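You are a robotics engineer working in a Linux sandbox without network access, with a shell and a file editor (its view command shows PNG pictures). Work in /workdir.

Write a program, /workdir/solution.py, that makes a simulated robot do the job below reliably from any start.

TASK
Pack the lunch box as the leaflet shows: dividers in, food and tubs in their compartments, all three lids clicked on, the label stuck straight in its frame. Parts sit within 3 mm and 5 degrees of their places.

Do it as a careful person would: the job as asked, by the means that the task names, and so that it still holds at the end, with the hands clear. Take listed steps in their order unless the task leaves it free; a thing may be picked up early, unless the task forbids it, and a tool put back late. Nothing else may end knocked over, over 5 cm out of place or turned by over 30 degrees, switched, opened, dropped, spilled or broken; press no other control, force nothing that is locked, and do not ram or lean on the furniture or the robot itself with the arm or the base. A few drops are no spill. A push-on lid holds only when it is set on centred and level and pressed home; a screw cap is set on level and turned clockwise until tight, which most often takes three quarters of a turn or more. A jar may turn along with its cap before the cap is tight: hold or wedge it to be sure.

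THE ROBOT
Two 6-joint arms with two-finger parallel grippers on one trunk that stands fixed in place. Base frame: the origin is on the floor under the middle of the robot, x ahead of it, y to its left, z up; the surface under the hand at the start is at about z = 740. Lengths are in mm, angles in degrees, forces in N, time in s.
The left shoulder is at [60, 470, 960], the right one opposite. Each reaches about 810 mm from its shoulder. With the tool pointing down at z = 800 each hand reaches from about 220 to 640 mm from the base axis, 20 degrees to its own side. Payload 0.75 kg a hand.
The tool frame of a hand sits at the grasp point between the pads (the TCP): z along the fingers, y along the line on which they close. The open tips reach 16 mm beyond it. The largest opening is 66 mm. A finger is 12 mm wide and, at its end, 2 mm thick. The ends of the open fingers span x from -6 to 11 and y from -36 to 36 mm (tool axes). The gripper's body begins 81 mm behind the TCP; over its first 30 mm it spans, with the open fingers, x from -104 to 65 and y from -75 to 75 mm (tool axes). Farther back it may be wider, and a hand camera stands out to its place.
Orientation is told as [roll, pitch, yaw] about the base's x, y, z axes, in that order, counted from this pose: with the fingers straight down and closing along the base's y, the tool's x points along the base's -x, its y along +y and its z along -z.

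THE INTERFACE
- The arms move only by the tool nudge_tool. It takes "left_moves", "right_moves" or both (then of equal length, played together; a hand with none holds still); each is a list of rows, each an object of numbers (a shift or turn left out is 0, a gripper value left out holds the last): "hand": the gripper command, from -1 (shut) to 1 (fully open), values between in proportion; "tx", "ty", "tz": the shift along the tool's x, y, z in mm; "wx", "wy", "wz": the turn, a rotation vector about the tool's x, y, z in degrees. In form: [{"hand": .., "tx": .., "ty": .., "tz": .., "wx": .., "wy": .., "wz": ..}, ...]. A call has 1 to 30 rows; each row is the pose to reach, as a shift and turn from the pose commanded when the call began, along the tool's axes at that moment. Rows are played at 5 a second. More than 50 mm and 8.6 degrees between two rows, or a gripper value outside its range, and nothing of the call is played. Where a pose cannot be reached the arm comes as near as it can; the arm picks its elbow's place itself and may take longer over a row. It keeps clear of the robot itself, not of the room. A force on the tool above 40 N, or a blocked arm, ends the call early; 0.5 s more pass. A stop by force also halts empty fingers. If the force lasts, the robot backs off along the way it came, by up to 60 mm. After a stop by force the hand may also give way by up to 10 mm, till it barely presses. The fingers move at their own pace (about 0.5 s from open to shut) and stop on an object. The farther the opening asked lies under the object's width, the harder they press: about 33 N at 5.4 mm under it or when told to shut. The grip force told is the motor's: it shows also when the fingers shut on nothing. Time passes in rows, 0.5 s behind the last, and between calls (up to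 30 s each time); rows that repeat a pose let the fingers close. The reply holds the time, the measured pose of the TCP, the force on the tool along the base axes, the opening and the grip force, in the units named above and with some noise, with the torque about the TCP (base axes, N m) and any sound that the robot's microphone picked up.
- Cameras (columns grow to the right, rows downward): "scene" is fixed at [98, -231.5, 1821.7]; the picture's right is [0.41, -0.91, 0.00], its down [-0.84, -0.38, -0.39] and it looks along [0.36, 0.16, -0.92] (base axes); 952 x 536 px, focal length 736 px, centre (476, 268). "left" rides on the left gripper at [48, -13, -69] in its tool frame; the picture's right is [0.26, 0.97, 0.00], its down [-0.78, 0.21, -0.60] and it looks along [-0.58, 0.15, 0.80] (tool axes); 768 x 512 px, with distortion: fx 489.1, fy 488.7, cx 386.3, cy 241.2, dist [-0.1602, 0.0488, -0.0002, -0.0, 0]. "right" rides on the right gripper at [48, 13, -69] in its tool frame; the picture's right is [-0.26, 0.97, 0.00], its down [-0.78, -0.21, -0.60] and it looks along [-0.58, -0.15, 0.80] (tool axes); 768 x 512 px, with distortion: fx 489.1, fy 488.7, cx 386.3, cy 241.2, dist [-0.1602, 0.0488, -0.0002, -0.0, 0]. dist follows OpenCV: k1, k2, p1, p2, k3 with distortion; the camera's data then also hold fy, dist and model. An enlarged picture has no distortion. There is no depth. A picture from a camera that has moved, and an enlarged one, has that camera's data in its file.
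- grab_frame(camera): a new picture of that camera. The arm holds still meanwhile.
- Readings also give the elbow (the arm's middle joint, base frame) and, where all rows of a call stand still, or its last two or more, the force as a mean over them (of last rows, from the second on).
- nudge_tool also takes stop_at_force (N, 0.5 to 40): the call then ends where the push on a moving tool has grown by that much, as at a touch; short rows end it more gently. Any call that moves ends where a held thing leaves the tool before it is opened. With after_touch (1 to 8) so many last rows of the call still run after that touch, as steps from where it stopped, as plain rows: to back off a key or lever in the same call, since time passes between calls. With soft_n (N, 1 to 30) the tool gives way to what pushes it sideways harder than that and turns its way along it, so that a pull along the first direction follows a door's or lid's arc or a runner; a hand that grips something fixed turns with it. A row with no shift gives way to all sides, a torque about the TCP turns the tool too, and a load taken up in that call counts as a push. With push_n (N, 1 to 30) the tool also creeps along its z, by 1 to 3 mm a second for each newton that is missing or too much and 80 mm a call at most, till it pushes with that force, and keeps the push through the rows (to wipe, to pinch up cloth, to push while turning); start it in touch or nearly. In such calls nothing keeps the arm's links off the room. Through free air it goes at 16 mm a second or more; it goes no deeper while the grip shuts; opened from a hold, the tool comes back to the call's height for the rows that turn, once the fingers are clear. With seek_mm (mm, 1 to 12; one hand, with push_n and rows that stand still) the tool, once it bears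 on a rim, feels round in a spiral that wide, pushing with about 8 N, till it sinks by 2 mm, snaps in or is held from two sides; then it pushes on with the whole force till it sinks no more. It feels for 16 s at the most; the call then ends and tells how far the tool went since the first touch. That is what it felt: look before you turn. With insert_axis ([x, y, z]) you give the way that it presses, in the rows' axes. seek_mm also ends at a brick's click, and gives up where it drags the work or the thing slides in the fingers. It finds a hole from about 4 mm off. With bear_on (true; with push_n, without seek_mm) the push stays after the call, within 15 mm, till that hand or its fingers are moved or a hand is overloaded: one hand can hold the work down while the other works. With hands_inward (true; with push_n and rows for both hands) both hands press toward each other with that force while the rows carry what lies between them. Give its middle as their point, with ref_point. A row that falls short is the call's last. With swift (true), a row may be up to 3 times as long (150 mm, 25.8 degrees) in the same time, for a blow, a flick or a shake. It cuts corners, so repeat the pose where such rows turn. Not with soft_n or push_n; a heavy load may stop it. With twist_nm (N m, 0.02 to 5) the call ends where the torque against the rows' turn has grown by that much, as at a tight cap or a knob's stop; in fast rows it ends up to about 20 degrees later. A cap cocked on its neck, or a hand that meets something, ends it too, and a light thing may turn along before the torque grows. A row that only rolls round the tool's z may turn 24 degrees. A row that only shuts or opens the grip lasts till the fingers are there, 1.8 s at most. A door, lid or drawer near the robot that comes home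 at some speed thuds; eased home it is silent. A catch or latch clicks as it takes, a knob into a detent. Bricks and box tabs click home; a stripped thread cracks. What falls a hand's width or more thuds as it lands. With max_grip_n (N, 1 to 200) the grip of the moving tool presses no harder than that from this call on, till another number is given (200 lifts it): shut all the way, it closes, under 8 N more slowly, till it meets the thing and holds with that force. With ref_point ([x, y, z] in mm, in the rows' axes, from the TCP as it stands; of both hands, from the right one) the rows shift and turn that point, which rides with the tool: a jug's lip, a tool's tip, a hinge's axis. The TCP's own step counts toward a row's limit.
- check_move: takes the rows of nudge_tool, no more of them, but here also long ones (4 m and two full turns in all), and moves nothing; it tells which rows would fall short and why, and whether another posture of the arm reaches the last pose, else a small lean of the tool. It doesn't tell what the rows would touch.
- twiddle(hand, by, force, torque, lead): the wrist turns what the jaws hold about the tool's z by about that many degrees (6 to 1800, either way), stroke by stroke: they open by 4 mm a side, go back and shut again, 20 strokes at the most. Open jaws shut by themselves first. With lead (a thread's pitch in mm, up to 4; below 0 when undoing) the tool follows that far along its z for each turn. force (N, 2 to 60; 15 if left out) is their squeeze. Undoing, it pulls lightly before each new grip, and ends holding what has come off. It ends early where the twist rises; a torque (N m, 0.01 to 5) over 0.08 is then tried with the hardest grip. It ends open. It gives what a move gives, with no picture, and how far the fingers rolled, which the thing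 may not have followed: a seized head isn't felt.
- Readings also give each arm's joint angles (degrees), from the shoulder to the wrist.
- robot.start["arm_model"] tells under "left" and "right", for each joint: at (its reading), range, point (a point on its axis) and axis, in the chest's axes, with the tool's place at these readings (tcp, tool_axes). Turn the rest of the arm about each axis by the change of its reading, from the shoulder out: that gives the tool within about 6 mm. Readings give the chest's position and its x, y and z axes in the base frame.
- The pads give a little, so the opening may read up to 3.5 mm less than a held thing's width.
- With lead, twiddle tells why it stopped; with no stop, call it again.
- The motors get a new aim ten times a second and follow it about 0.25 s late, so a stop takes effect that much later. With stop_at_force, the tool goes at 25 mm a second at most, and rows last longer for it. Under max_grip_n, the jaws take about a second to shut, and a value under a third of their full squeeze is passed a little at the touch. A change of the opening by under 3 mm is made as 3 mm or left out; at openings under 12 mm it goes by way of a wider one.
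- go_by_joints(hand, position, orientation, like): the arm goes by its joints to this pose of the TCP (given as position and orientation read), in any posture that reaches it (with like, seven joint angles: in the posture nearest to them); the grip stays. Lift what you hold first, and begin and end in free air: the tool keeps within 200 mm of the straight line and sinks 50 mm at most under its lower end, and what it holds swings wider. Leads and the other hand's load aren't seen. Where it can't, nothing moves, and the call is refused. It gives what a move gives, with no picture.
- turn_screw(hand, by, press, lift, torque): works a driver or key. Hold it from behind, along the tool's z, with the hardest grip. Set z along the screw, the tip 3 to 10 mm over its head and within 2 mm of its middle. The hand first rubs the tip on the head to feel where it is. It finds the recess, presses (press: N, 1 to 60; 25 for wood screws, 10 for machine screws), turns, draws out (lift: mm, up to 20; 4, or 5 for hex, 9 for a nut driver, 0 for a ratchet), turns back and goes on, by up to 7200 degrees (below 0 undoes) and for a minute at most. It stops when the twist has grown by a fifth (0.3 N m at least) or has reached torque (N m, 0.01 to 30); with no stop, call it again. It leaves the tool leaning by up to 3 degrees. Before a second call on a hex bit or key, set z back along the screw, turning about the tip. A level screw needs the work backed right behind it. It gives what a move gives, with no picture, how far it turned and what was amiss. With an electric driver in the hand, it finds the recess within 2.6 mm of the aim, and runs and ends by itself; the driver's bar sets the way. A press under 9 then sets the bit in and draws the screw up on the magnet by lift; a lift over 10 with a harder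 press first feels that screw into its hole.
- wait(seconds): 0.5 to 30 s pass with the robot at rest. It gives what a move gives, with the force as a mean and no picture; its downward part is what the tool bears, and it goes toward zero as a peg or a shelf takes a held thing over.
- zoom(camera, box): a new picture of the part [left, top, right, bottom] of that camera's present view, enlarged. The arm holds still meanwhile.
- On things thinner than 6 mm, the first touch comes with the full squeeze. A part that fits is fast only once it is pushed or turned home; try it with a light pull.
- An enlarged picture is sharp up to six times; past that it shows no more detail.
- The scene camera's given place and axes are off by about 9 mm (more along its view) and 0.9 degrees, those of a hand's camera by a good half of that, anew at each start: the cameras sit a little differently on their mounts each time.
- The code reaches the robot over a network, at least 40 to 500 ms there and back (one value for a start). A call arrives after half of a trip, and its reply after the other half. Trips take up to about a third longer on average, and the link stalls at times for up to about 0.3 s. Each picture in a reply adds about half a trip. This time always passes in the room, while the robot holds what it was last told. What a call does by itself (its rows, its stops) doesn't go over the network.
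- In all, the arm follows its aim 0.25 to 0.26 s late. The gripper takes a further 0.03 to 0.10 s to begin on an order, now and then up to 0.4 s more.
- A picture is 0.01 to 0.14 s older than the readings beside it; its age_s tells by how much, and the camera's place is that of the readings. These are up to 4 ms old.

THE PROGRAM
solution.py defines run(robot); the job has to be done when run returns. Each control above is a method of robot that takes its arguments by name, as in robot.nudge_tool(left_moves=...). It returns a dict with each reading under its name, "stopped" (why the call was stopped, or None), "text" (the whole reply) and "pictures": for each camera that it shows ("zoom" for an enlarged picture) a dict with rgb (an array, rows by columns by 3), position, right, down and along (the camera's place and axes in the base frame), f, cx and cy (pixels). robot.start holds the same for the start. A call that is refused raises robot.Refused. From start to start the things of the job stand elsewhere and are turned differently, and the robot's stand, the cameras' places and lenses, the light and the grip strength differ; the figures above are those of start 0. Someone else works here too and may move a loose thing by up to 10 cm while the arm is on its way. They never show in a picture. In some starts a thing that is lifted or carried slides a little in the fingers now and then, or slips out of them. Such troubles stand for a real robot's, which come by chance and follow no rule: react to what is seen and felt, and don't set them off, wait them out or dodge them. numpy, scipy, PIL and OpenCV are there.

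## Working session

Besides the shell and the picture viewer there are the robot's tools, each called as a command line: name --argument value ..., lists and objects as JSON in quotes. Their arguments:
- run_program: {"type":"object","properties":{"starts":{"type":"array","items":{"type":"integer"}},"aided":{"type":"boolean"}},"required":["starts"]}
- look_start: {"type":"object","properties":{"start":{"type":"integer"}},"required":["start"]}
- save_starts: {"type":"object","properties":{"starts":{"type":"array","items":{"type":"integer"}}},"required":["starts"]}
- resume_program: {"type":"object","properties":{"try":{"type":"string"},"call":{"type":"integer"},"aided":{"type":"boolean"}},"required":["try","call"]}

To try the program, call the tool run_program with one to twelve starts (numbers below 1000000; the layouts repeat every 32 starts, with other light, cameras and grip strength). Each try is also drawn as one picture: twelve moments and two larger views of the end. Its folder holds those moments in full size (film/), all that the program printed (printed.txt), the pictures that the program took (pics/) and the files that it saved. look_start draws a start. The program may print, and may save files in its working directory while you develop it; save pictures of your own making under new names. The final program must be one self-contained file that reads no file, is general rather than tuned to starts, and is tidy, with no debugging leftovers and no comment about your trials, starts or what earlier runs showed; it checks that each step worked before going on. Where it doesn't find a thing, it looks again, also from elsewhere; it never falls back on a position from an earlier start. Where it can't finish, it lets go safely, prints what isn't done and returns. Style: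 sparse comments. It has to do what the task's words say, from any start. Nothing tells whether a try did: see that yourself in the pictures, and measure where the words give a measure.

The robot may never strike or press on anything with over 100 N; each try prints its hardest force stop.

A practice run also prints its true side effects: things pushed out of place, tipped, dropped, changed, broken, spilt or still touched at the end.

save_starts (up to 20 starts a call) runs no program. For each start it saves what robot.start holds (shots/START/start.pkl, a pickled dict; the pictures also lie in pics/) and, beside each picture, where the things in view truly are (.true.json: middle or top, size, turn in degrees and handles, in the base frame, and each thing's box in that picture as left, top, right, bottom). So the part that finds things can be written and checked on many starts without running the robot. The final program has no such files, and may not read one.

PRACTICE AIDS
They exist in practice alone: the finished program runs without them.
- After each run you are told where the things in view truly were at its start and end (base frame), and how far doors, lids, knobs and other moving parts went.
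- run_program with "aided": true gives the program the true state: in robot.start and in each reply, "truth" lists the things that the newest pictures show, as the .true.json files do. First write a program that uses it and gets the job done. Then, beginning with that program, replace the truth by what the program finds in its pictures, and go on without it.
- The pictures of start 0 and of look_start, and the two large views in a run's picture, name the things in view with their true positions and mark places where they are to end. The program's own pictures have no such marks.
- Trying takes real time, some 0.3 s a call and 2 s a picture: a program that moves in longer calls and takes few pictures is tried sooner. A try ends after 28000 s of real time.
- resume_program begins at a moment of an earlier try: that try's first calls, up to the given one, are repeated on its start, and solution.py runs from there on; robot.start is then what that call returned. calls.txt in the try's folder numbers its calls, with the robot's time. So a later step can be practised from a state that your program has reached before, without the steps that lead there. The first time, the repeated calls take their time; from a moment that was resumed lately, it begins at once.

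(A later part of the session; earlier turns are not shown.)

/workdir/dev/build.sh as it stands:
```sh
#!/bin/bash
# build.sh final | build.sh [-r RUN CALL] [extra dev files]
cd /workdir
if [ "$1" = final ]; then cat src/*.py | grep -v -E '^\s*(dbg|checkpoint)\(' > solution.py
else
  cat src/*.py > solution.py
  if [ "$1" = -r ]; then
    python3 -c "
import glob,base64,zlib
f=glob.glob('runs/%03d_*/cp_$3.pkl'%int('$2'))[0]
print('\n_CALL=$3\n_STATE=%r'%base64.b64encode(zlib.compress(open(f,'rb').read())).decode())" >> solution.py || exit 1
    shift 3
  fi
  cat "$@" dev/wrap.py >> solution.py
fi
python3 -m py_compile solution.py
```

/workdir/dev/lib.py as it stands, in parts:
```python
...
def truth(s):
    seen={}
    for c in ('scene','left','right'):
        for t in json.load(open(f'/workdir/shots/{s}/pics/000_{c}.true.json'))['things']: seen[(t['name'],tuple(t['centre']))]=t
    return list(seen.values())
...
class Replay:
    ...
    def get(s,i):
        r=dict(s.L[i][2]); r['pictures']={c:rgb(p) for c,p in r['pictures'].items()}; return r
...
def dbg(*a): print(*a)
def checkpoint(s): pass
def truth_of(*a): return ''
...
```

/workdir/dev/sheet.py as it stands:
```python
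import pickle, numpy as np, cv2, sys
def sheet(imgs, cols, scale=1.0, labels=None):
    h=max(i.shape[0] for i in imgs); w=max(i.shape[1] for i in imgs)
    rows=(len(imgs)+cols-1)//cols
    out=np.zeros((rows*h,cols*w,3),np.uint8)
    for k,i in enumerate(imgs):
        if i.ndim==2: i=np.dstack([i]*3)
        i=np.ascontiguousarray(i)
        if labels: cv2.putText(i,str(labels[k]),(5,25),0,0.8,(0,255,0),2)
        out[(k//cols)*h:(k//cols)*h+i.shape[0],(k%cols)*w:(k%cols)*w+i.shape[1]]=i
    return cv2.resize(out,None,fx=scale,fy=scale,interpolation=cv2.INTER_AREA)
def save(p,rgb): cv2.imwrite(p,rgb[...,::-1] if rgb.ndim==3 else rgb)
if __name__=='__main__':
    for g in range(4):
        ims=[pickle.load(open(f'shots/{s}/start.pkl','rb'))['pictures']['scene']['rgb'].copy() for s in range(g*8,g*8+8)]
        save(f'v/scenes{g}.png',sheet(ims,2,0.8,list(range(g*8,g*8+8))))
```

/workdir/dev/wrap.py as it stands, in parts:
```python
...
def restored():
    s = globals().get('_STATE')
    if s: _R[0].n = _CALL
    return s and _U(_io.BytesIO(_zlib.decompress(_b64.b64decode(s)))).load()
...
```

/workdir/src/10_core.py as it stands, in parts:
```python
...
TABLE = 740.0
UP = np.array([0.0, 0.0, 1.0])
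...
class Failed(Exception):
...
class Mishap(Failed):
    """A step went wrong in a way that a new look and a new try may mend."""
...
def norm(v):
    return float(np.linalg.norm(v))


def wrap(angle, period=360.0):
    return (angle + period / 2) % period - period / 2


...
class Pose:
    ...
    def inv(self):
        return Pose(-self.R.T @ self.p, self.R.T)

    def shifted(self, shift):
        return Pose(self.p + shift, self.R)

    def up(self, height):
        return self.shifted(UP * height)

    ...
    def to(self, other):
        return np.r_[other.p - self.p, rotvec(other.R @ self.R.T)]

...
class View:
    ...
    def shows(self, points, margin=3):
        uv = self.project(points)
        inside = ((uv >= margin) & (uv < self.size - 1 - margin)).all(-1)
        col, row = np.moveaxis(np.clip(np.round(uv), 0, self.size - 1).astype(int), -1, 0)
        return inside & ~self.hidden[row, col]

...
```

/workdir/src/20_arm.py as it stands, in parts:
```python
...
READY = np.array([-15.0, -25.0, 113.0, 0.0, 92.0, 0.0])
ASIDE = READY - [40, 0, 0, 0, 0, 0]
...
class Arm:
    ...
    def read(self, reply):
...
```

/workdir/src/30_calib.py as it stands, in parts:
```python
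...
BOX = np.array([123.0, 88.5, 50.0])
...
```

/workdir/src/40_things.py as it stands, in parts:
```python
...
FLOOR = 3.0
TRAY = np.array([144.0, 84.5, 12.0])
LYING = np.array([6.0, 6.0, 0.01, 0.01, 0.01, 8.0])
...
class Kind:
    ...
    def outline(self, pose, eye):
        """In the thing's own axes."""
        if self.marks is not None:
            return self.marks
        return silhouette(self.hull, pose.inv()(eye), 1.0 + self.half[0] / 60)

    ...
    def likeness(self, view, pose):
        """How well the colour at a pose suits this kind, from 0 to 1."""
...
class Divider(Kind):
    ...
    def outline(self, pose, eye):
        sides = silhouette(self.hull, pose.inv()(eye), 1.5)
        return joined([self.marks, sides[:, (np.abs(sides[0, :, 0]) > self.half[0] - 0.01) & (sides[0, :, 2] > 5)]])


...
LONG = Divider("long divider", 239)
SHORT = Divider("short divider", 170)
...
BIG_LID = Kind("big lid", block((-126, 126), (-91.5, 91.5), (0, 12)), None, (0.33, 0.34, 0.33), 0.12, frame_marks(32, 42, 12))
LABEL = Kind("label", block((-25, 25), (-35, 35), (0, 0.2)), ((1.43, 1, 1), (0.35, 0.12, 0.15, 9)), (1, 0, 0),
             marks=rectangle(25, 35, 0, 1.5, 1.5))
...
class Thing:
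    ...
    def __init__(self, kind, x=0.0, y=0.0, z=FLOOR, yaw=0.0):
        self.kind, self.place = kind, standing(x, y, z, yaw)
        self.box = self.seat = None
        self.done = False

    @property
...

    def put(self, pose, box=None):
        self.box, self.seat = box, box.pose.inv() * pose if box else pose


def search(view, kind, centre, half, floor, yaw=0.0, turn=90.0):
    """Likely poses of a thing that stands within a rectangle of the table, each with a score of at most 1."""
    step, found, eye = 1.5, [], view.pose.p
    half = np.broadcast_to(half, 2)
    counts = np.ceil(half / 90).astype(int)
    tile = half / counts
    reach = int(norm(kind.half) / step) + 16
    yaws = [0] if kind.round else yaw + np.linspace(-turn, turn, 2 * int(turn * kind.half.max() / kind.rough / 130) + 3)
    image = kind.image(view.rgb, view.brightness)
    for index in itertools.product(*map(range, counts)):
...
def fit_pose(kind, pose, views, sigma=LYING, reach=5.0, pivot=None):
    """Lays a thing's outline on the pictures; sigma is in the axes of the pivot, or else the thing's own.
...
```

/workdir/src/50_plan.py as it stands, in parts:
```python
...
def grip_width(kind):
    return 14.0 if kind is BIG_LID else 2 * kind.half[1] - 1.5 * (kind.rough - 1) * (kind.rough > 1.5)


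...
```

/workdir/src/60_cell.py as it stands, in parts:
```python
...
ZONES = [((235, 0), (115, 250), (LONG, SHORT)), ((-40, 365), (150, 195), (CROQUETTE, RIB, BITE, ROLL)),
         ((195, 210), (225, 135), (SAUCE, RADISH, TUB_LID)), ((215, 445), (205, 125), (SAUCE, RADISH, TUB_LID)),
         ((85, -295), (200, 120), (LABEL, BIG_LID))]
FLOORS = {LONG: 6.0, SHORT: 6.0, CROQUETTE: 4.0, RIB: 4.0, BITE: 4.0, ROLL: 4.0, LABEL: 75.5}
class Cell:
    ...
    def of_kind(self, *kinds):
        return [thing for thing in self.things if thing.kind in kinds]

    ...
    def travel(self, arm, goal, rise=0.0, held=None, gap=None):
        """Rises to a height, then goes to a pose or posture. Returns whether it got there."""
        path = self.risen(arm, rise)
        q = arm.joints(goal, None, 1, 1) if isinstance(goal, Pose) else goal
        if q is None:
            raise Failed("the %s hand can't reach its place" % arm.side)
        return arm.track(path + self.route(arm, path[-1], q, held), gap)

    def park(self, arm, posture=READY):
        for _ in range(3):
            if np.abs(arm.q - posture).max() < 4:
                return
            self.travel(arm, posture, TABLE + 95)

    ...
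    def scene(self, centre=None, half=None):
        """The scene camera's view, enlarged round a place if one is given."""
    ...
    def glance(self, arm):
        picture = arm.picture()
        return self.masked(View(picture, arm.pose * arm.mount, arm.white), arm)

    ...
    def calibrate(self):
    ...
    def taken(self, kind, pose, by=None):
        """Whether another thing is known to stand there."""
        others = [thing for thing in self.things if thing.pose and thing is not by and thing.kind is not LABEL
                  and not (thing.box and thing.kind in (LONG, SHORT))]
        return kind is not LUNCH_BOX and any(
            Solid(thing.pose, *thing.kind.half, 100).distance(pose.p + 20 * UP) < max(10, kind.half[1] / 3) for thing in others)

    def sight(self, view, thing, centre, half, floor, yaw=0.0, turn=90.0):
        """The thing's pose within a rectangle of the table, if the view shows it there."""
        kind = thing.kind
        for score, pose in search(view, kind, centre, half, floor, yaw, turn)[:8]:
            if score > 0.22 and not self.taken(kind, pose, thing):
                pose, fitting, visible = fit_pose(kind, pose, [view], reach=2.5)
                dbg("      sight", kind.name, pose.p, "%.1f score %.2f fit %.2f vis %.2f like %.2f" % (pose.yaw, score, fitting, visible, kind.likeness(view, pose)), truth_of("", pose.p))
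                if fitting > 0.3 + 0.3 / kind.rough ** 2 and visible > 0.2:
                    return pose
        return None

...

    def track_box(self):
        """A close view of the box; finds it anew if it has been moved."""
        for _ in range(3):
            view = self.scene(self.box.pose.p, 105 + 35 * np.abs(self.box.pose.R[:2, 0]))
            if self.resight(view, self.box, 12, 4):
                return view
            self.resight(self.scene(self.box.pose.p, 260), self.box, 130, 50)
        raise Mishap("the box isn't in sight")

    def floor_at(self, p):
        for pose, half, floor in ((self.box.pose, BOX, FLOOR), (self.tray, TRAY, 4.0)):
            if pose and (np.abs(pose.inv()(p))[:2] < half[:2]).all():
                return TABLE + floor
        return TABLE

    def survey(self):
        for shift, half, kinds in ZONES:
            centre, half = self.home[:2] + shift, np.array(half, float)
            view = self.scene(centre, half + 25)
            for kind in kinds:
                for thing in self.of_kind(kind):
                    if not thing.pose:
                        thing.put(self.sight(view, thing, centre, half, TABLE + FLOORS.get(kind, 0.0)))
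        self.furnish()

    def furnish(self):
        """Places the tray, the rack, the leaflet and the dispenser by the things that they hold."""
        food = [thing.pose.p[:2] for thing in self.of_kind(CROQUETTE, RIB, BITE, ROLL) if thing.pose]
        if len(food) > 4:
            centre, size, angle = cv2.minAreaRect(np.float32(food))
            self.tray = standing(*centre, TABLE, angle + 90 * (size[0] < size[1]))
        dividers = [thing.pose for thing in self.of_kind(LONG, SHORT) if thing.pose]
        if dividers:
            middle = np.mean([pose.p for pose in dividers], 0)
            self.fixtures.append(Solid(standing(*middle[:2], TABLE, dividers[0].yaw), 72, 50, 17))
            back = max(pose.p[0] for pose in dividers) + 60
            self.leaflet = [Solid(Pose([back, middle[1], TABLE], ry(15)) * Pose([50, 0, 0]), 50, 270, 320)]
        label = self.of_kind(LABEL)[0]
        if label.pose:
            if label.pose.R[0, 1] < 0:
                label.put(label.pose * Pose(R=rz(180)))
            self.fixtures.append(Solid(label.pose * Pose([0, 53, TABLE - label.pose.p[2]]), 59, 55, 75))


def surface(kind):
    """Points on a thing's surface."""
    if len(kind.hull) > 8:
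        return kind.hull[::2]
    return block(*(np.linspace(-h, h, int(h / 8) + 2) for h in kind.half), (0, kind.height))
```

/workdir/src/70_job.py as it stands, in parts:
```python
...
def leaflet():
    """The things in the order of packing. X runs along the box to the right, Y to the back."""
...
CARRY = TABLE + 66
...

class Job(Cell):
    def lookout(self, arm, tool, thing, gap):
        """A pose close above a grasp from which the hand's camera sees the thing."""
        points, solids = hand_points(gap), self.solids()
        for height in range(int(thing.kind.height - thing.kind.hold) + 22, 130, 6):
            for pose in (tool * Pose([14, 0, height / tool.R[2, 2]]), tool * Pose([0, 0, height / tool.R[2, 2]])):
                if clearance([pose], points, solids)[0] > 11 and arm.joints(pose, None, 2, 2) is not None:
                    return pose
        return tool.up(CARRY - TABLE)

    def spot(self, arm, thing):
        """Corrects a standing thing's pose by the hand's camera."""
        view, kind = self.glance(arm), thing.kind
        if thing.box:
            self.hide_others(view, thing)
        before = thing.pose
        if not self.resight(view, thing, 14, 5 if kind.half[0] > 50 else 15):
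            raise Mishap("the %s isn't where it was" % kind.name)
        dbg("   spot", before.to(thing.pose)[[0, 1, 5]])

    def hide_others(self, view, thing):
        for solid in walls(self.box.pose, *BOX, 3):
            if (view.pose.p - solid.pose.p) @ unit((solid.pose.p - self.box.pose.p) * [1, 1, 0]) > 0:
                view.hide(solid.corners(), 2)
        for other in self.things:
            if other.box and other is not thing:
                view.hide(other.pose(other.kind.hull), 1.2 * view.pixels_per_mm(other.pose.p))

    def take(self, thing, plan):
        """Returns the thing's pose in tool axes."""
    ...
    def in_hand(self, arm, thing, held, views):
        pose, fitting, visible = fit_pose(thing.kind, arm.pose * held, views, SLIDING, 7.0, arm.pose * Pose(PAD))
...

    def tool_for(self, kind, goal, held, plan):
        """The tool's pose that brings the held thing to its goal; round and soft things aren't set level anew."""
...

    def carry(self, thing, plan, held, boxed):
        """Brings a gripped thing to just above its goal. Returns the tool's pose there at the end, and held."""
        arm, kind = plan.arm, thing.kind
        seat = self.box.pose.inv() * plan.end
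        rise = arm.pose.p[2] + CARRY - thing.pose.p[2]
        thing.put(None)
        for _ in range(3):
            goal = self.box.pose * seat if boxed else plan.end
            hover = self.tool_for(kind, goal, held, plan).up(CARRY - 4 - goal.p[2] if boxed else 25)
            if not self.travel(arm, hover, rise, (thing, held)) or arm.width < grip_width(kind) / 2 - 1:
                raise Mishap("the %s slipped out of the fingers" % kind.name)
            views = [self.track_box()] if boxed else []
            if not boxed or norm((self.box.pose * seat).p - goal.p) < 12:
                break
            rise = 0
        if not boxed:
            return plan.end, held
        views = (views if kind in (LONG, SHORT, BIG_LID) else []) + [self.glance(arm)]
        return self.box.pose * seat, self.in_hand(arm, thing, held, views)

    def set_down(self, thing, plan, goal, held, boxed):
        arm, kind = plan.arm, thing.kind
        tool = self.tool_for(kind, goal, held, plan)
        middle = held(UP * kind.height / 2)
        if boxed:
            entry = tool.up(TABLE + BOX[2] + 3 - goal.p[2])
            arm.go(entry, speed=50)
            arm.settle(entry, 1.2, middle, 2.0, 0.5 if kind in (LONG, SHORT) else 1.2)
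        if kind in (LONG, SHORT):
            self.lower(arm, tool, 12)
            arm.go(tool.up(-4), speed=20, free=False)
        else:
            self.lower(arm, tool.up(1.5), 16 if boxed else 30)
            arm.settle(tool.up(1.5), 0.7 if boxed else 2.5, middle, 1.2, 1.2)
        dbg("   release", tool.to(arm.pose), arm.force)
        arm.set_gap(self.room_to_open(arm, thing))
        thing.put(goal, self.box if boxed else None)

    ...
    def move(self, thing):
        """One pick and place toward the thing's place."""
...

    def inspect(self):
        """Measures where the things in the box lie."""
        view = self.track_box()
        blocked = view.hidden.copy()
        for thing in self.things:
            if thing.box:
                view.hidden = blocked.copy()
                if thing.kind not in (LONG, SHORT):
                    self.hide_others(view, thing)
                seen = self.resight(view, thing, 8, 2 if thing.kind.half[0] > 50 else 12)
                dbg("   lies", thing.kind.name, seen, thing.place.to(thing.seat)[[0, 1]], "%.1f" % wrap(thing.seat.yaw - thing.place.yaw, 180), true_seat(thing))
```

```bash
cd /workdir; python3 - <<'E'
import sys; sys.path.insert(0,'dev')
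from lib import *
import collections
D=collections.defaultdict(list)
for s in range(32):
    T=truth(s)
    for t in T: D[t['name']].append(t['centre'][:2]+[t['yaw']])
for k,v in D.items():
    v=np.array(v); print(k,len(v),v[:,:2].min(0),v[:,:2].max(0), np.sort(np.round(wrap(v[:,2]-90,180)))[[0,1,2,-3,-2,-1]] if len(v)>5 else '')
E
python3 - <<'E'
import re
p='/workdir/src/60_cell.py'; s=open(p).read()
old=s[s.index('    def sight(self'):s.index('    def track_box')]
new='''    def sight(self, view, thing, candidates):
        """The first of a search's candidates that is free and fits the thing's outline, or None."""
        kind = thing.kind
        for score, pose in candidates[:8]:
            if score > 0.22 and not self.taken(kind, pose, thing):
                pose, fitting, visible = fit_pose(kind, pose, [view], reach=2.5)
                dbg("      sight", kind.name, pose.p, "%.1f score %.2f fit %.2f vis %.2f like %.2f" % (pose.yaw, score, fitting, visible, kind.likeness(view, pose)), truth_of("", pose.p))
                if fitting > 0.3 + 0.3 / kind.rough ** 2 and visible > 0.2:
                    return pose
        return None

    def resight(self, view, thing, reach, turn):
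        """Corrects the pose of a thing that stands about where it did. Returns whether it is seen."""
        pose = self.sight(view, thing, search(view, thing.kind, thing.pose.p, reach, thing.pose.p[2], thing.pose.yaw, turn))
        if pose:
            thing.put(Pose(pose.p, thing.pose.R) if thing.kind.round else pose, thing.box)
        return bool(pose)

'''
s=s.replace(old,new)
old=s[s.index('    def survey(self'):s.index('    def furnish')]
new='''    def survey(self):
        for shift, half, kinds in ZONES:
            centre, half = self.home[:2] + shift, np.array(half, float)
            view = self.scene(centre, half + 25)
            for kind in kinds:
                missing = [thing for thing in self.of_kind(kind) if not thing.pose]
                candidates = missing and search(view, kind, centre, half, TABLE + FLOORS.get(kind, 0.0), 90,
                                                30 if isinstance(kind, Divider) else 90)
                for thing in missing:
                    thing.put(self.sight(view, thing, candidates))
        self.furnish()

'''
s=s.replace(old,new)
open(p,'w').write(s)
p='/workdir/src/70_job.py'; s=open(p).read()
old=s[s.index('        before = thing.pose\n'):s.index('    def hide_others')]
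new='''        before = thing.pose
        if isinstance(kind, Divider):
            pose, fitting, visible = fit_pose(kind, thing.pose, [view], LYING * [0, 1, 1, 1, 1, 0.3] + 0.01, 6.0)
            seen = fitting > 0.6 and visible > 0.15
            thing.put(pose, thing.box)
        else:
            seen = self.resight(view, thing, 14, 5 if kind is BIG_LID else 15)
        if not seen:
            raise Mishap("the %s isn't where it was" % kind.name)
        dbg("   spot", before.to(thing.pose)[[0, 1, 5]])

'''
s=s.replace(old,new)
open(p,'w').write(s)
E
cat > dev/x_pack.py <<'E'


def run(robot):
    c = restored()
    if c:
        for a in c.arms: a.read(robot.start)
    else:
        c = Job(robot, leaflet()); c.calibrate(); dbg('box', c.box.pose.p, c.box.pose.yaw, truth_of('cream lunch'), [a.white for a in c.arms], c.scene_white)
        c.survey()
        for t in c.things:
            if not t.pose: dbg(t.kind.name, 'MISSING')
        for a in c.arms: c.park(a)
    for t in c.things[:12]:
        if t.box: continue
        checkpoint(c)
        while not c.move(t): pass
        c.inspect()
    checkpoint(c)
E
dev/build.sh dev/x_pack.py
```

```text
cream lunch box 32 [ 297. -255.] [456.  -5.] [-84. -16. -14.  82.  85.  86.]
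long divider 32 [ 514. -287.] [674.   4.] [-12. -11. -11.  13.  14.  21.]
short divider 64 [ 446. -285.] [639.   4.] [-12. -12. -11.  14.  21.  21.]
small croquette 32 [291. 163.] [427. 397.] [-8. -4. -4.  7.  7.  8.]
glazed rib 32 [299.  63.] [423. 297.] [-8. -4. -4.  7.  7.  8.]
rice roll slice 64 [228. -32.] [425. 203.] [-8. -8. -4.  7.  8.  8.]
chicken bite 96 [213.  38.] [350. 392.] [-8. -8. -8.  8.  8.  8.]
radish tub 32 [356. -76.] [718. 464.] [-80. -78. -67.  77.  88.  88.]
sauce tub 32 [415. -38.] [708. 356.] [-89. -89. -86.  78.  83.  84.]
lunch box label 32 [ 447. -554.] [ 647. -235.] [-34. -32. -31.  31.  34.  34.]
round tub lid 64 [430. -43.] [733. 373.] [-90. -90. -87.  88.  88.  88.]
```

run_program --starts '[2]' --aided true

```text
start 2: the program ran to its end; ended at 330 s after 136 calls; force stops 0; side effects: none; picture: runs/014_start2/film.png
truly, at the start (base frame, mm): cream lunch box middle [348.0, -179.0, 765.0], turned -86.0 degrees; long divider middle [564.0, -134.0, 766.0], turned -89.0 degrees; short divider middle [494.0, -136.0, 766.0], turned -89.0 degrees; short divider middle [529.0, -135.0, 766.0], turned -89.0 degrees; small croquette middle [323.0, 278.0, 759.0], turned -85.0 degrees; glazed rib middle [332.0, 178.0, 758.0], turned -85.0 degrees; rice roll slice middle [340.0, 83.0, 755.0], turned -85.0 degrees; rice roll slice middle [264.0, 77.0, 755.0], turned -85.0 degrees; chicken bite middle [245.0, 276.0, 758.0], turned -85.0 degrees; chicken bite middle [251.0, 209.0, 758.0], turned -85.0 degrees; chicken bite middle [256.0, 142.0, 758.0], turned -85.0 degrees; radish tub middle [486.0, 236.0, 755.0], turned 91.0 degrees; sauce tub middle [589.0, 236.0, 755.0], turned -17.0 degrees; lunch box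 label middle [482.0, -386.0, 815.0], turned -101.0 degrees; round tub lid middle [452.0, 28.0, 745.0], turned -165.0 degrees; round tub lid middle [547.0, 131.0, 745.0], turned 150.0 degrees
truly, at the end (base frame, mm): cream lunch box middle [353.0, -178.0, 765.0], turned -86.0 degrees; long divider middle [353.0, -178.0, 764.0], turned -86.0 degrees; short divider middle [356.0, -219.0, 764.0], turned -176.0 degrees; short divider middle [351.0, -137.0, 764.0], turned -176.0 degrees; small croquette middle [296.0, 263.0, 759.0], turned -84.0 degrees; glazed rib middle [332.0, 178.0, 758.0], turned -85.0 degrees; rice roll slice middle [340.0, 83.0, 755.0], turned -85.0 degrees; rice roll slice middle [264.0, 77.0, 755.0], turned -85.0 degrees; chicken bite middle [245.0, 276.0, 758.0], turned -85.0 degrees; chicken bite middle [251.0, 209.0, 758.0], turned -85.0 degrees; chicken bite middle [256.0, 142.0, 758.0], turned -85.0 degrees; radish tub middle [486.0, 236.0, 755.0], turned 91.0 degrees; sauce tub middle [589.0, 236.0, 755.0], turned -17.0 degrees; lunch box label middle [482.0, -386.0, 815.0], turned -101.0 degrees; round tub lid middle [452.0, 28.0, 745.0], turned -165.0 degrees; round tub lid middle [547.0, 131.0, 745.0], turned 150.0 degrees
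", line 1451, in move
    held = self.take(thing, plan)
  File "solution.py", line 1319, in take
    self.spot(arm, thing)
    ~~~~~~~~~^^^^^^^^^^^^
  File "solution.py", line 1303, in spot
    raise Mishap("the %s isn't where it was" % kind.name)
<run_path>.Mishap: the croquette isn't where it was
```

```bash
cd /workdir; cat runs/014_start2/dev.txt | cut -c1-220 | head -150
```

```text
[4]    scene [ 5.74 -4.27  9.03  0.44  0.31 -0.65] 190 190
[57] calibration [ 0.92 -0.12  0.37 -1.42 -1.98 -2.12  0.93  3.77  6.22 -6.15 -0.59  0.13 -0.04 -0.24 -0.05 -0.27  0.04  0.46 -0.2  -0.46 -3.74 -5.22 13.57  0.15 -0.26 -0.79 -9.93  9.24  1.13] [1.12 1.56 2.96 1.81 1.32 1
[58]    scene [ 5.77 -4.49  9.03  0.46  0.31 -0.65] 190 190
[58] box [ 351.07 -177.76  740.  ] -85.86875022092548 [([348.0, -179.0, 765.0], -86.0, 0)] [array([1.1 , 0.98, 0.92]), array([1.06, 0.98, 0.95])] [1.08 0.99 0.94]
[59]       sight long divider [ 566.27 -131.39  746.  ] 92.0 score 0.74 fit 0.96 vis 1.00 like 0.79 [([564.0, -134.0, 766.0], -89.0, 0)]
[59]       sight short divider [ 531.31 -132.44  746.  ] 91.9 score 0.72 fit 1.00 vis 1.00 like 0.82 [([529.0, -135.0, 766.0], -89.0, 0)]
[59]       sight short divider [ 496.35 -133.59  746.  ] 91.9 score 0.58 fit 1.00 vis 1.00 like 0.62 [([494.0, -136.0, 766.0], -89.0, 0)]
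[60]       sight croquette [321.09 276.69 744.  ] 95.8 score 0.73 fit 0.62 vis 1.00 like 0.81 [([323.0, 278.0, 759.0], -85.0, 0)]
[60]       sight rib [332.29 179.76 744.  ] 96.6 score 0.67 fit 0.72 vis 1.00 like 0.78 [([332.0, 178.0, 758.0], -85.0, 0)]
[60]       sight chicken bite [244.38 274.75 744.  ] -0.0 score 0.73 fit 0.77 vis 1.00 like 0.83 [([245.0, 276.0, 758.0], -85.0, 0)]
[60]       sight chicken bite [250.31 208.35 744.  ] -0.0 score 0.70 fit 0.72 vis 1.00 like 0.75 [([251.0, 209.0, 758.0], -85.0, 0)]
[60]       sight chicken bite [256.27 141.98 744.  ] 0.0 score 0.69 fit 0.82 vis 1.00 like 0.82 [([256.0, 142.0, 758.0], -85.0, 0)]
[60]       sight rice roll [264.58  77.68 744.  ] 0.0 score 0.75 fit 1.00 vis 1.00 like 0.74 [([264.0, 77.0, 755.0], -85.0, 0)]
[60]       sight rice roll [340.22  84.59 744.  ] 0.0 score 0.66 fit 1.00 vis 1.00 like 0.60 [([340.0, 83.0, 755.0], -85.0, 0)]
[61]       sight tub lid [546.89 132.88 740.  ] -0.0 score 0.68 fit 0.99 vis 1.00 like 0.94 [([547.0, 131.0, 745.0], 150.0, 0)]
[61]       sight tub lid [452.31  29.79 740.  ] -0.0 score 0.41 fit 0.90 vis 1.00 like 0.95 [([452.0, 28.0, 745.0], -165.0, 0)]
[62]       sight sauce tub [588.11 237.97 740.  ] -0.0 score 0.81 fit 1.00 vis 1.00 like 0.90 [([589.0, 236.0, 755.0], -17.0, 0)]
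[62]       sight radish tub [484.44 237.01 740.  ] -0.0 score 0.73 fit 1.00 vis 1.00 like 0.98 [([486.0, 236.0, 755.0], 91.0, 0)]
[63]       sight label [ 487.54 -383.36  815.5 ] 79.2 score 0.76 fit 1.00 vis 1.00 like 0.74 [([482.0, -386.0, 815.0], -101.0, 0)]
[63]       sight big lid [ 322.24 -484.53  740.  ] 95.9 score 0.67 fit 1.00 vis 1.00 like 1.00 [([482.0, -386.0, 815.0], -101.0, 0)]
== checkpoint 65 t 189.0
[65] long divider right boxed cost 4.7 lean 10 [ 351.07 -177.76  743.  ] [ 26.6   58.33  48.14  11.07  71.19 -65.45] [ 35.52  24.29 115.86  16.2   37.11 -67.36]
[67]    spot [-0.33 -0.01  0.01]
[69]       lower [-0.97 -1.39 -3.3  -0.49  0.4   0.21] [-2.1 -0.8  0.7]
[73]    grip [-1.22 -0.4  -6.35 -0.09  0.    0.17] width 2.3 force 32.8
[75]       sight box [ 351.02 -177.81  740.  ] -85.8 score 0.72 fit 0.99 vis 0.68 like 1.00 [([350.0, -179.0, 823.0], -87.0, 1)]
[76]    in hand [-1.23 -0.41  0.16 -0.04  0.48  0.54] fit 0.93 vis 0.19 [ 352.4  -177.83  803.05] 93.5 0.7 [([350.0, -179.0, 823.0], -87.0, 1)]
[82]       lower [-0.5  -0.1  -0.68  0.    0.26  0.36] [-2.   0.5  2. ]
[83]       lower [ 0.84  0.32  0.87  0.02  0.26 -0.12] [-0.3  0.6  2. ]
[84]       lower [-0.02 -0.09  1.18  0.14  0.08 -0.22] [0.9 0.  1.7]
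[85]       lower [ 0.3   0.13 -1.5   0.25 -0.2  -0.24] [1.3 0.6 1.3]
[86]       lower [-0.22 -0.15  1.63 -0.05 -0.11 -0.01] [-3.  -2.5  5.5]
[87]    release [ 1.75  1.24  1.45  0.34 -0.39  0.14] [-7.  -5.2 14.7]
[91]       sight box [ 352.69 -177.46  740.  ] -85.6 score 0.90 fit 1.00 vis 1.00 like 1.00 [([350.0, -179.0, 765.0], -86.0, 0)]
[91]       sight long divider [ 353.34 -177.52  743.  ] 94.4 score 0.39 fit 0.94 vis 1.00 like 0.33 [([350.0, -179.0, 765.0], -86.0, 0)]
[91]    lies long divider True [0.11 0.65] -0.0 ('true', array([ 0., -0.,  1.]), 0, 0)
== checkpoint 91 t 235.7
[91] short divider right boxed cost 3.4 lean 0 [ 349.62 -137.58  743.  ] [ 32.93  56.57  51.12   1.42  74.05 -55.98] [ 50.    31.42 101.32   1.42  49.    48.64]
[93]    spot [-0.76 -0.03 -0.1 ]
[95]       lower [ 1.93  0.38 -0.97 -0.24  0.2  -0.11] [ 0.3 -0.1  2.3]
[99]    grip [ 0.68  0.2  -0.78  0.06 -0.5   0.03] width 1.8 force 33.5
[101]       sight box [ 352.74 -177.44  740.  ] -85.7 score 0.57 fit 0.99 vis 0.44 like 1.00 [([350.0, -179.0, 765.0], -86.0, 0)]
[102]    in hand [ 0.74 -0.31  0.19 -0.    2.41  0.77] fit 0.93 vis 0.09 [ 348.96 -139.93  801.77] 3.6 1.8 [([348.0, -141.0, 822.0], -176.0, 1)]
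[104]       lower [ 0.73  0.55  1.23  0.08 -0.4   0.03] [0.1 1.6 2.3]
[105]       lower [-0.44  0.74 -0.9   0.08 -0.09  0.06] [0.2 0.3 2.3]
[106]       lower [-0.9   0.06  0.33  0.19 -0.07  0.09] [0.3 0.8 1.5]
[107]       lower [-0.61 -0.74 -0.08 -0.42  0.42  0.02] [-4.4 -2.4  1.2]
[108]       lower [1.18 1.03 1.68 0.11 0.06 0.04] [1.  0.6 5. ]
[109]    release [ 1.35  1.07  1.42  0.23 -0.23 -0.06] [-0.6 -2.1 15.4]
[113]       sight box [ 354.77 -177.5   740.  ] -85.8 score 0.90 fit 1.00 vis 1.00 like 1.00 [([352.0, -179.0, 765.0], -86.0, 0)]
[113]       sight long divider [ 355.19 -177.63  743.  ] 94.1 score 0.47 fit 0.92 vis 1.00 like 0.34 [([352.0, -179.0, 765.0], -86.0, 0)]
[113]    lies long divider True [0.16 0.41] -0.0 ('true', array([ 0., -0.,  1.]), 0, 0)
[113]       sight short divider [ 352.35 -136.69  743.  ] 4.1 score 0.41 fit 0.98 vis 1.00 like 0.25 [([350.0, -138.0, 764.0], -176.0, 0)]
[113]    lies short divider True [-0.87  0.54] -0.1 ('true', array([-1.,  1.,  1.]), 0, 0)
== checkpoint 113 t 278.9
[113] short divider right boxed cost 2.2 lean 0 [ 357.67 -217.39  743.  ] [ 34.9   49.58  64.99   1.42  67.17 -53.99] [ 41.3   24.55 114.56   1.42  42.63  40.18]
[115]    spot [0.64 0.02 0.24]
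[117]       lower [ 1.31  0.42  0.09 -0.13 -0.07 -0.07] [ 0.  -0.8  2.1]
[119]    grip [ 1.5   0.73 -0.1  -0.03 -0.17 -0.07] width 1.8 force 32.7
[121]       sight box [ 354.84 -177.37  740.  ] -85.8 score 0.69 fit 0.99 vis 0.61 like 1.00 [([352.0, -179.0, 765.0], -86.0, 0)]
[122]    in hand [-0.52  0.09 -1.31 -0.1   0.47  0.34] fit 0.97 vis 0.09 [ 358.92 -216.56  803.23] 4.1 0.3 [([356.0, -218.0, 822.0], -176.0, 1)]
[124]       lower [ 0.12 -1.2   0.4  -0.08 -0.01 -0.19] [-0.5  0.3  3.2]
[125]       lower [ 0.42 -0.83 -0.57  0.04 -0.09  0.04] [1.1 0.3 2.5]
[126]       lower [-0.37 -0.37 -0.08  0.06 -0.07  0.17] [ 1.4 -0.3  1.6]
[127]       lower [ 0.05  0.2   0.17 -0.01 -0.06  0.2 ] [-0.3 -0.5  2.8]
[128]       lower [ 0.47  0.47  1.58  0.21 -0.23  0.12] [-0.3 -0.1  6.4]
[129]    release [ 0.37  0.46  1.17  0.21 -0.13  0.02] [-3.9 -2.7 14. ]
[133]       sight box [ 355.99 -176.71  740.  ] -85.8 score 0.90 fit 1.00 vis 1.00 like 1.00 [([353.0, -178.0, 765.0], -86.0, 0)]
[133]       sight long divider [ 356.38 -176.8   743.  ] 94.2 score 0.48 fit 0.93 vis 1.00 like 0.34 [([353.0, -178.0, 765.0], -86.0, 0)]
[133]    lies long divider True [0.12 0.39] -0.0 ('true', array([ 0., -0.,  1.]), 0, 0)
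[133]       sight short divider [ 353.62 -135.89  743.  ] 4.1 score 0.41 fit 0.99 vis 1.00 like 0.24 [([351.0, -137.0, 764.0], -176.0, 0)]
[133]    lies short divider True [-0.88  0.62] -0.1 ('true', array([-1.,  1.,  1.]), 0, 0)
[133]       sight short divider [ 359.55 -217.43  743.  ] 4.0 score 0.41 fit 0.95 vis 1.00 like 0.24 [([356.0, -219.0, 764.0], -176.0, 0)]
[133]    lies short divider True [0.88 0.58] -0.2 ('true', array([1.1, 0. , 1. ]), 0, 0)
== checkpoint 133 t 319.4
[134] croquette left relay cost 0.4 lean 0 [298.  -8. 740.] [ 37.15  20.73 126.17  -0.04  32.95 -47.11] [ 63.92  50.91  66.78  -0.04  62.17 -26.12]
Traceback (most recent call last):
  File "solution.py", line 1539, in run
    _R[0] = _Log(robot); _run(_R[0])
                         ~~~~^^^^^^^
  File "solution.py", line 1482, in run
    while not c.move(t): pass
              ~~~~~~^^^
  File "solution.py", line 1451, in move
    held = self.take(thing, plan)
  File "solution.py", line 1319, in take
    self.spot(arm, thing)
    ~~~~~~~~~^^^^^^^^^^^^
  File "solution.py", line 1303, in spot
    raise Mishap("the %s isn't where it was" % kind.name)
<run_path>.Mishap: the croquette isn't where it was
real 369 s, cpu 48 s, sim 328.5
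```

View /workdir/runs/014_start2/film.png

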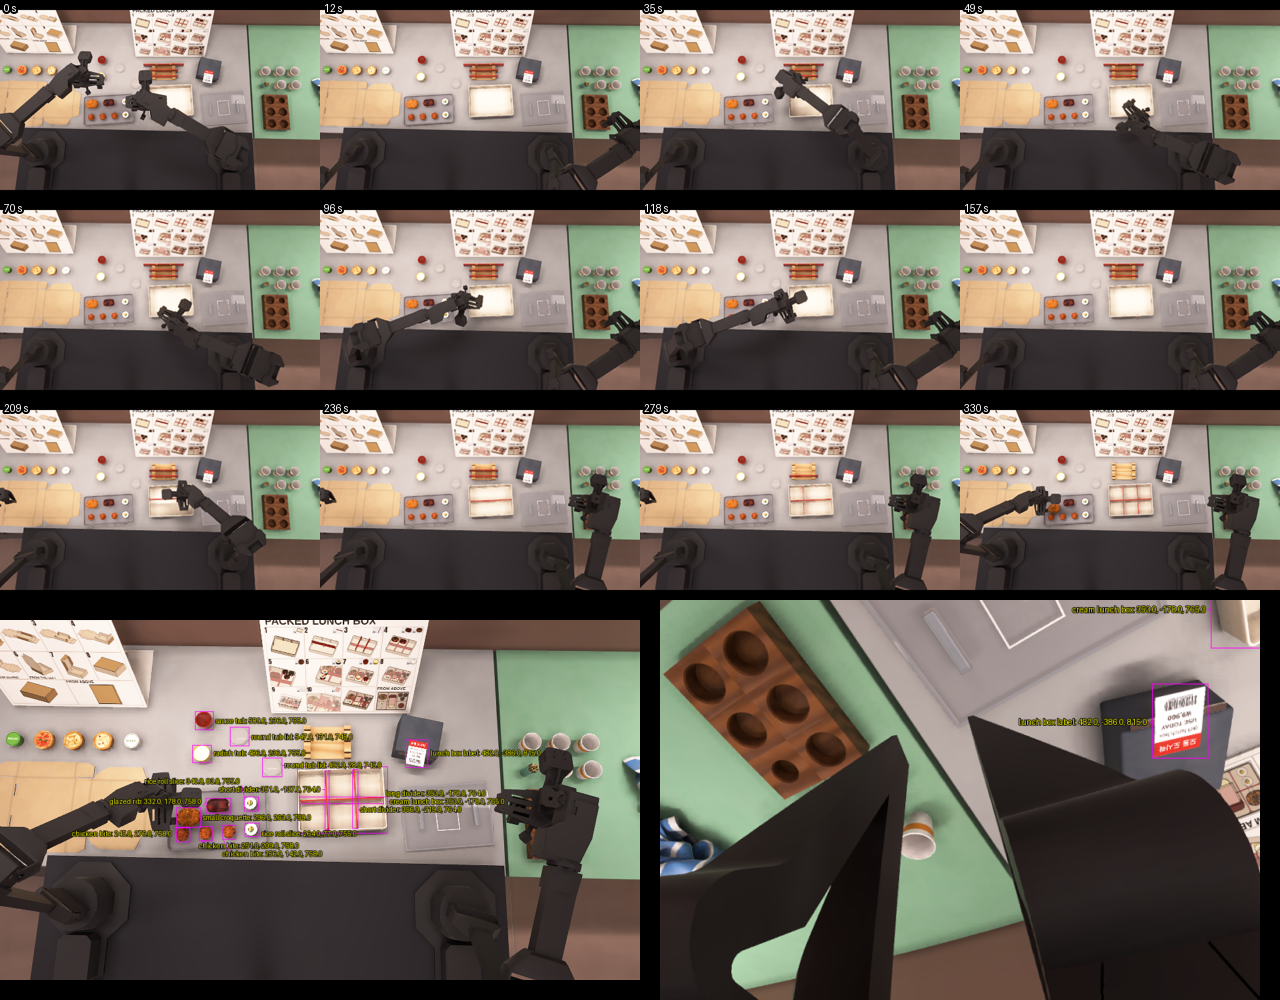

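```bash
cd /workdir; ls v | head -80; ls runs/014_start2 runs/014_start2/film
```

```text
a.png
b.png
s1.png
s2.png
s3.png
scenes0.png
scenes1.png
scenes2.png
scenes3.png
runs/014_start2:
calls.txt
cp_113.pkl
cp_133.pkl
cp_65.pkl
cp_91.pkl
dev.txt
film
film.png
log.pkl
pics
printed.txt
solution.py
views.pkl

runs/014_start2/film:
00_0s.png
01_12s.png
02_35s.png
03_49s.png
04_70s.png
05_96s.png
06_118s.png
07_157s.png
08_209s.png
09_236s.png
10_279s.png
11_330s.png
```

```bash
cd /workdir; python3 - <<'E'
p='/workdir/src/40_things.py'; s=open(p).read()
s=s.replace('''        self.box = self.seat = None
        self.done = False
''','''        self.box = self.seat = self.last = None
        self.tries = 0
''')
s=s.replace('''    def put(self, pose, box=None):
        self.box, self.seat = box, box.pose.inv() * pose if box else pose
''','''    def put(self, pose, box=None):
        self.box, self.seat = box, box.pose.inv() * pose if box else pose

    def lose(self, where=None):
        self.last = self.pose.p if where is None else where
        self.put(None)

    def miss(self):
        """How far it lies from its place, in mm and in degrees."""
        if not self.box:
            return np.inf, np.inf
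        return norm((self.seat.p - self.place.p)[:2]), abs(wrap(self.seat.yaw - self.place.yaw, 180)) * (not self.kind.round)
''')
open(p,'w').write(s)

p='/workdir/src/60_cell.py'; s=open(p).read()
old=s[s.index('    def floor_at'):s.index('    def survey')]
new='''    def floor_at(self, p):
        for pose, half, floor in ((self.box.pose, BOX, FLOOR), (self.tray, TRAY, 4.0)):
            if pose and (np.abs(pose.inv()(p))[:2] < half[:2]).all():
                return TABLE + floor
        return TABLE

    def seek(self, view, thing, centre, half):
        """Looks for a lost thing in a view. Returns whether it is found."""
        kind = thing.kind
        floor = TABLE + FLOORS.get(kind, 0.0) * (kind in (LONG, SHORT, LABEL))
        pose = self.sight(view, thing, search(view, kind, centre, half, floor, 90))
        if not pose:
            return False
        sight = pose(UP * kind.level) - view.pose.p
        pose = pose.shifted(sight * (max(floor, self.floor_at(pose.p)) - floor) / sight[2])
        inside = (np.abs(self.box.pose.inv()(pose.p))[:2] < BOX[:2]).all()
        thing.put(pose, self.box if inside else None)
        return True

    def find(self, thing):
        """Looks round where a thing was last seen and where its kind is laid out, then with the arms elsewhere."""
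        areas = [(thing.last, np.array([130, 130]))] if thing.last is not None else []
        areas += [(self.home[:2] + shift, np.add(half, 60)) for shift, half, kinds in ZONES if thing.kind in kinds]
        for posture in (READY, ASIDE):
            for arm in self.arms:
                self.park(arm, posture)
            for centre, half in areas:
                if self.seek(self.scene(centre, half + thing.kind.half[0]), thing, centre, half):
                    return
        raise Failed("the %s isn't to be found" % thing.kind.name)

    def update(self, thing):
        """Makes sure of where a loose thing and its neighbours stand."""
        view = self.scene(thing.pose.p, 130)
        for other in self.things:
            if other.pose and not other.box and norm((other.pose.p - thing.pose.p)[:2]) < 110:
                if view.shows(other.pose(other.kind.hull)).mean() > 0.9 and not self.resight(view, other, 6, 4):
                    other.lose()
        for other in self.things:
            if not other.pose:
                self.find(other)

'''
s=s.replace(old,new)
open(p,'w').write(s)

p='/workdir/src/70_job.py'; s=open(p).read()
s=s.replace('''        if not seen:
            raise Mishap("the %s isn't where it was" % kind.name)''','''        if not seen:
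            thing.lose(before.p)
            raise Mishap("the %s isn't where it was" % kind.name)''')
old=s[s.index('        held = self.take(thing, plan)\n'):s.index('    def inspect')]
new='''        held = self.take(thing, plan)
        self.deliver(thing, plan, held, boxed)
        self.park(plan.arm)

    def deliver(self, thing, plan, held, boxed):
        arm, seat = plan.arm, self.box.pose.inv() * plan.end if boxed else None
        origin = thing.pose
        rise = arm.pose.p[2] + CARRY - origin.p[2]
        thing.lose()
        for _ in range(5):
            try:
                goal, held = self.carry(thing, plan, held, seat, rise)
                return self.set_down(thing, plan, goal, held, boxed)
            except Mishap as mishap:
                dbg("   mishap", mishap)
                if not holds(arm, thing.kind):
                    thing.lose(arm.pose.p)
                    raise
        raise Failed("the %s doesn't go into its place" % thing.kind.name)

'''
s=s.replace(old,new)
old=s[s.index('    def carry(self'):s.index('    def set_down')]
new='''    def carry(self, thing, plan, held, seat, rise):
        """Brings a gripped thing above its seat in the box or, with no seat, its spot on the table. Returns goal and held."""
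        arm, kind = plan.arm, thing.kind
        goal = self.box.pose * seat if seat else plan.end
        hover = self.tool_for(kind, goal, held, plan).up(CARRY - 4 - goal.p[2] if seat else 25)
        if not self.travel(arm, hover, rise, (thing, held)) or not holds(arm, kind):
            raise Mishap("the %s didn't get there" % kind.name)
        if not seat:
            return goal, held
        views = [self.track_box()]
        if norm((self.box.pose * seat).p - goal.p) > 12:
            raise Mishap("the box has moved")
        views = (views if kind in (LONG, SHORT, BIG_LID) else []) + [self.glance(arm)]
        return self.box.pose * seat, self.in_hand(arm, thing, held, views)

'''
s=s.replace(old,new)
s=s.replace('''class Job(Cell):
''','''def holds(arm, kind):
    return arm.gap == 0 and arm.width > grip_width(kind) / 2 - 1


class Job(Cell):
''')
old=s[s.index('                dbg("   lies"'):]
new=old+'''                if not seen and self.shown(view, thing):
                    thing.lose()

    def shown(self, view, thing):
        return view.shows(thing.pose(thing.kind.outline(thing.pose, view.pose.p)[0])).mean() > 0.4

    def pack(self, things):
        """Moves the things in their order until all lie in their places."""
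        while True:
            amiss = [thing for thing in things if thing.miss()[0] > 2.3 or thing.miss()[1] > 4]
            if not amiss:
                return
            thing = amiss[0]
            checkpoint(self)
            thing.tries += 1
            if thing.tries > 9:
                raise Failed("the %s isn't in its place" % thing.kind.name)
            try:
                if not thing.pose:
                    self.find(thing)
                if not thing.box:
                    self.update(thing)
                self.move(thing)
                if thing.box:
                    self.inspect()
            except Mishap as mishap:
                dbg("   mishap", mishap)
                for arm in self.arms:
                    self.park(arm)
'''
s=s.replace(old,new)
open(p,'w').write(s)
E
cat > dev/x_pack.py <<'E'


def run(robot):
    c = restored()
    if c:
        for a in c.arms: a.read(robot.start)
        for t in c.things + [c.box]:
            if not hasattr(t, 'tries'): t.tries = 0; t.last = None
    else:
        c = Job(robot, leaflet()); c.calibrate(); dbg('box', c.box.pose.p, c.box.pose.yaw, truth_of('cream lunch'), [a.white for a in c.arms], c.scene_white)
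        c.survey()
        for t in c.things:
            if not t.pose: dbg(t.kind.name, 'MISSING')
        for a in c.arms: c.park(a)
    c.pack(c.things[:12])
    checkpoint(c)
E
dev/build.sh -r 14 133 dev/x_pack.py
```

```text
(no output)
```

resume_program --try "runs/014_start2" --call 133 --aided true

```text
start 2: the program ran to its end; ended at 373 s after 21 calls; force stops 0; side effects: lb croq is still touched; picture: runs/015_start2/film.png
truly, at the start (base frame, mm): cream lunch box middle [348.0, -179.0, 765.0], turned -86.0 degrees; long divider middle [564.0, -134.0, 766.0], turned -89.0 degrees; short divider middle [494.0, -136.0, 766.0], turned -89.0 degrees; short divider middle [529.0, -135.0, 766.0], turned -89.0 degrees; small croquette middle [323.0, 278.0, 759.0], turned -85.0 degrees; glazed rib middle [332.0, 178.0, 758.0], turned -85.0 degrees; rice roll slice middle [340.0, 83.0, 755.0], turned -85.0 degrees; rice roll slice middle [264.0, 77.0, 755.0], turned -85.0 degrees; chicken bite middle [245.0, 276.0, 758.0], turned -85.0 degrees; chicken bite middle [251.0, 209.0, 758.0], turned -85.0 degrees; chicken bite middle [256.0, 142.0, 758.0], turned -85.0 degrees; radish tub middle [486.0, 236.0, 755.0], turned 91.0 degrees; sauce tub middle [589.0, 236.0, 755.0], turned -17.0 degrees; lunch box label middle [482.0, -386.0, 815.0], turned -101.0 degrees; round tub lid middle [452.0, 28.0, 745.0], turned -165.0 degrees; round tub lid middle [547.0, 131.0, 745.0], turned 150.0 degrees
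truly, at the end (base frame, mm): cream lunch box middle [353.0, -178.0, 765.0], turned -86.0 degrees; long divider middle [353.0, -178.0, 764.0], turned -86.0 degrees; short divider middle [356.0, -219.0, 764.0], turned -176.0 degrees; short divider middle [351.0, -137.0, 764.0], turned -176.0 degrees; small croquette middle [235.0, -16.0, 796.0], turned 180.0 degrees; glazed rib middle [332.0, 178.0, 758.0], turned -85.0 degrees; rice roll slice middle [340.0, 83.0, 755.0], turned -85.0 degrees; rice roll slice middle [264.0, 77.0, 755.0], turned -85.0 degrees; chicken bite middle [245.0, 276.0, 758.0], turned -85.0 degrees; chicken bite middle [251.0, 209.0, 758.0], turned -85.0 degrees; chicken bite middle [256.0, 142.0, 758.0], turned -85.0 degrees; radish tub middle [486.0, 236.0, 755.0], turned 91.0 degrees; sauce tub middle [589.0, 236.0, 755.0], turned -17.0 degrees; lunch box label middle [482.0, -386.0, 815.0], turned -101.0 degrees; round tub lid middle [452.0, 28.0, 745.0], turned -165.0 degrees; round tub lid middle [547.0, 131.0, 745.0], turned 150.0 degrees
 File "solution.py", line 1498, in move
    self.deliver(thing, plan, held, boxed)
    ~~~~~~~~~~~~^^^^^^^^^^^^^^^^^^^^^^^^^^
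  File "solution.py", line 1515, in deliver
    raise Failed("the %s doesn't go into its place" % thing.kind.name)
<run_path>.Failed: the croquette doesn't go into its place
```

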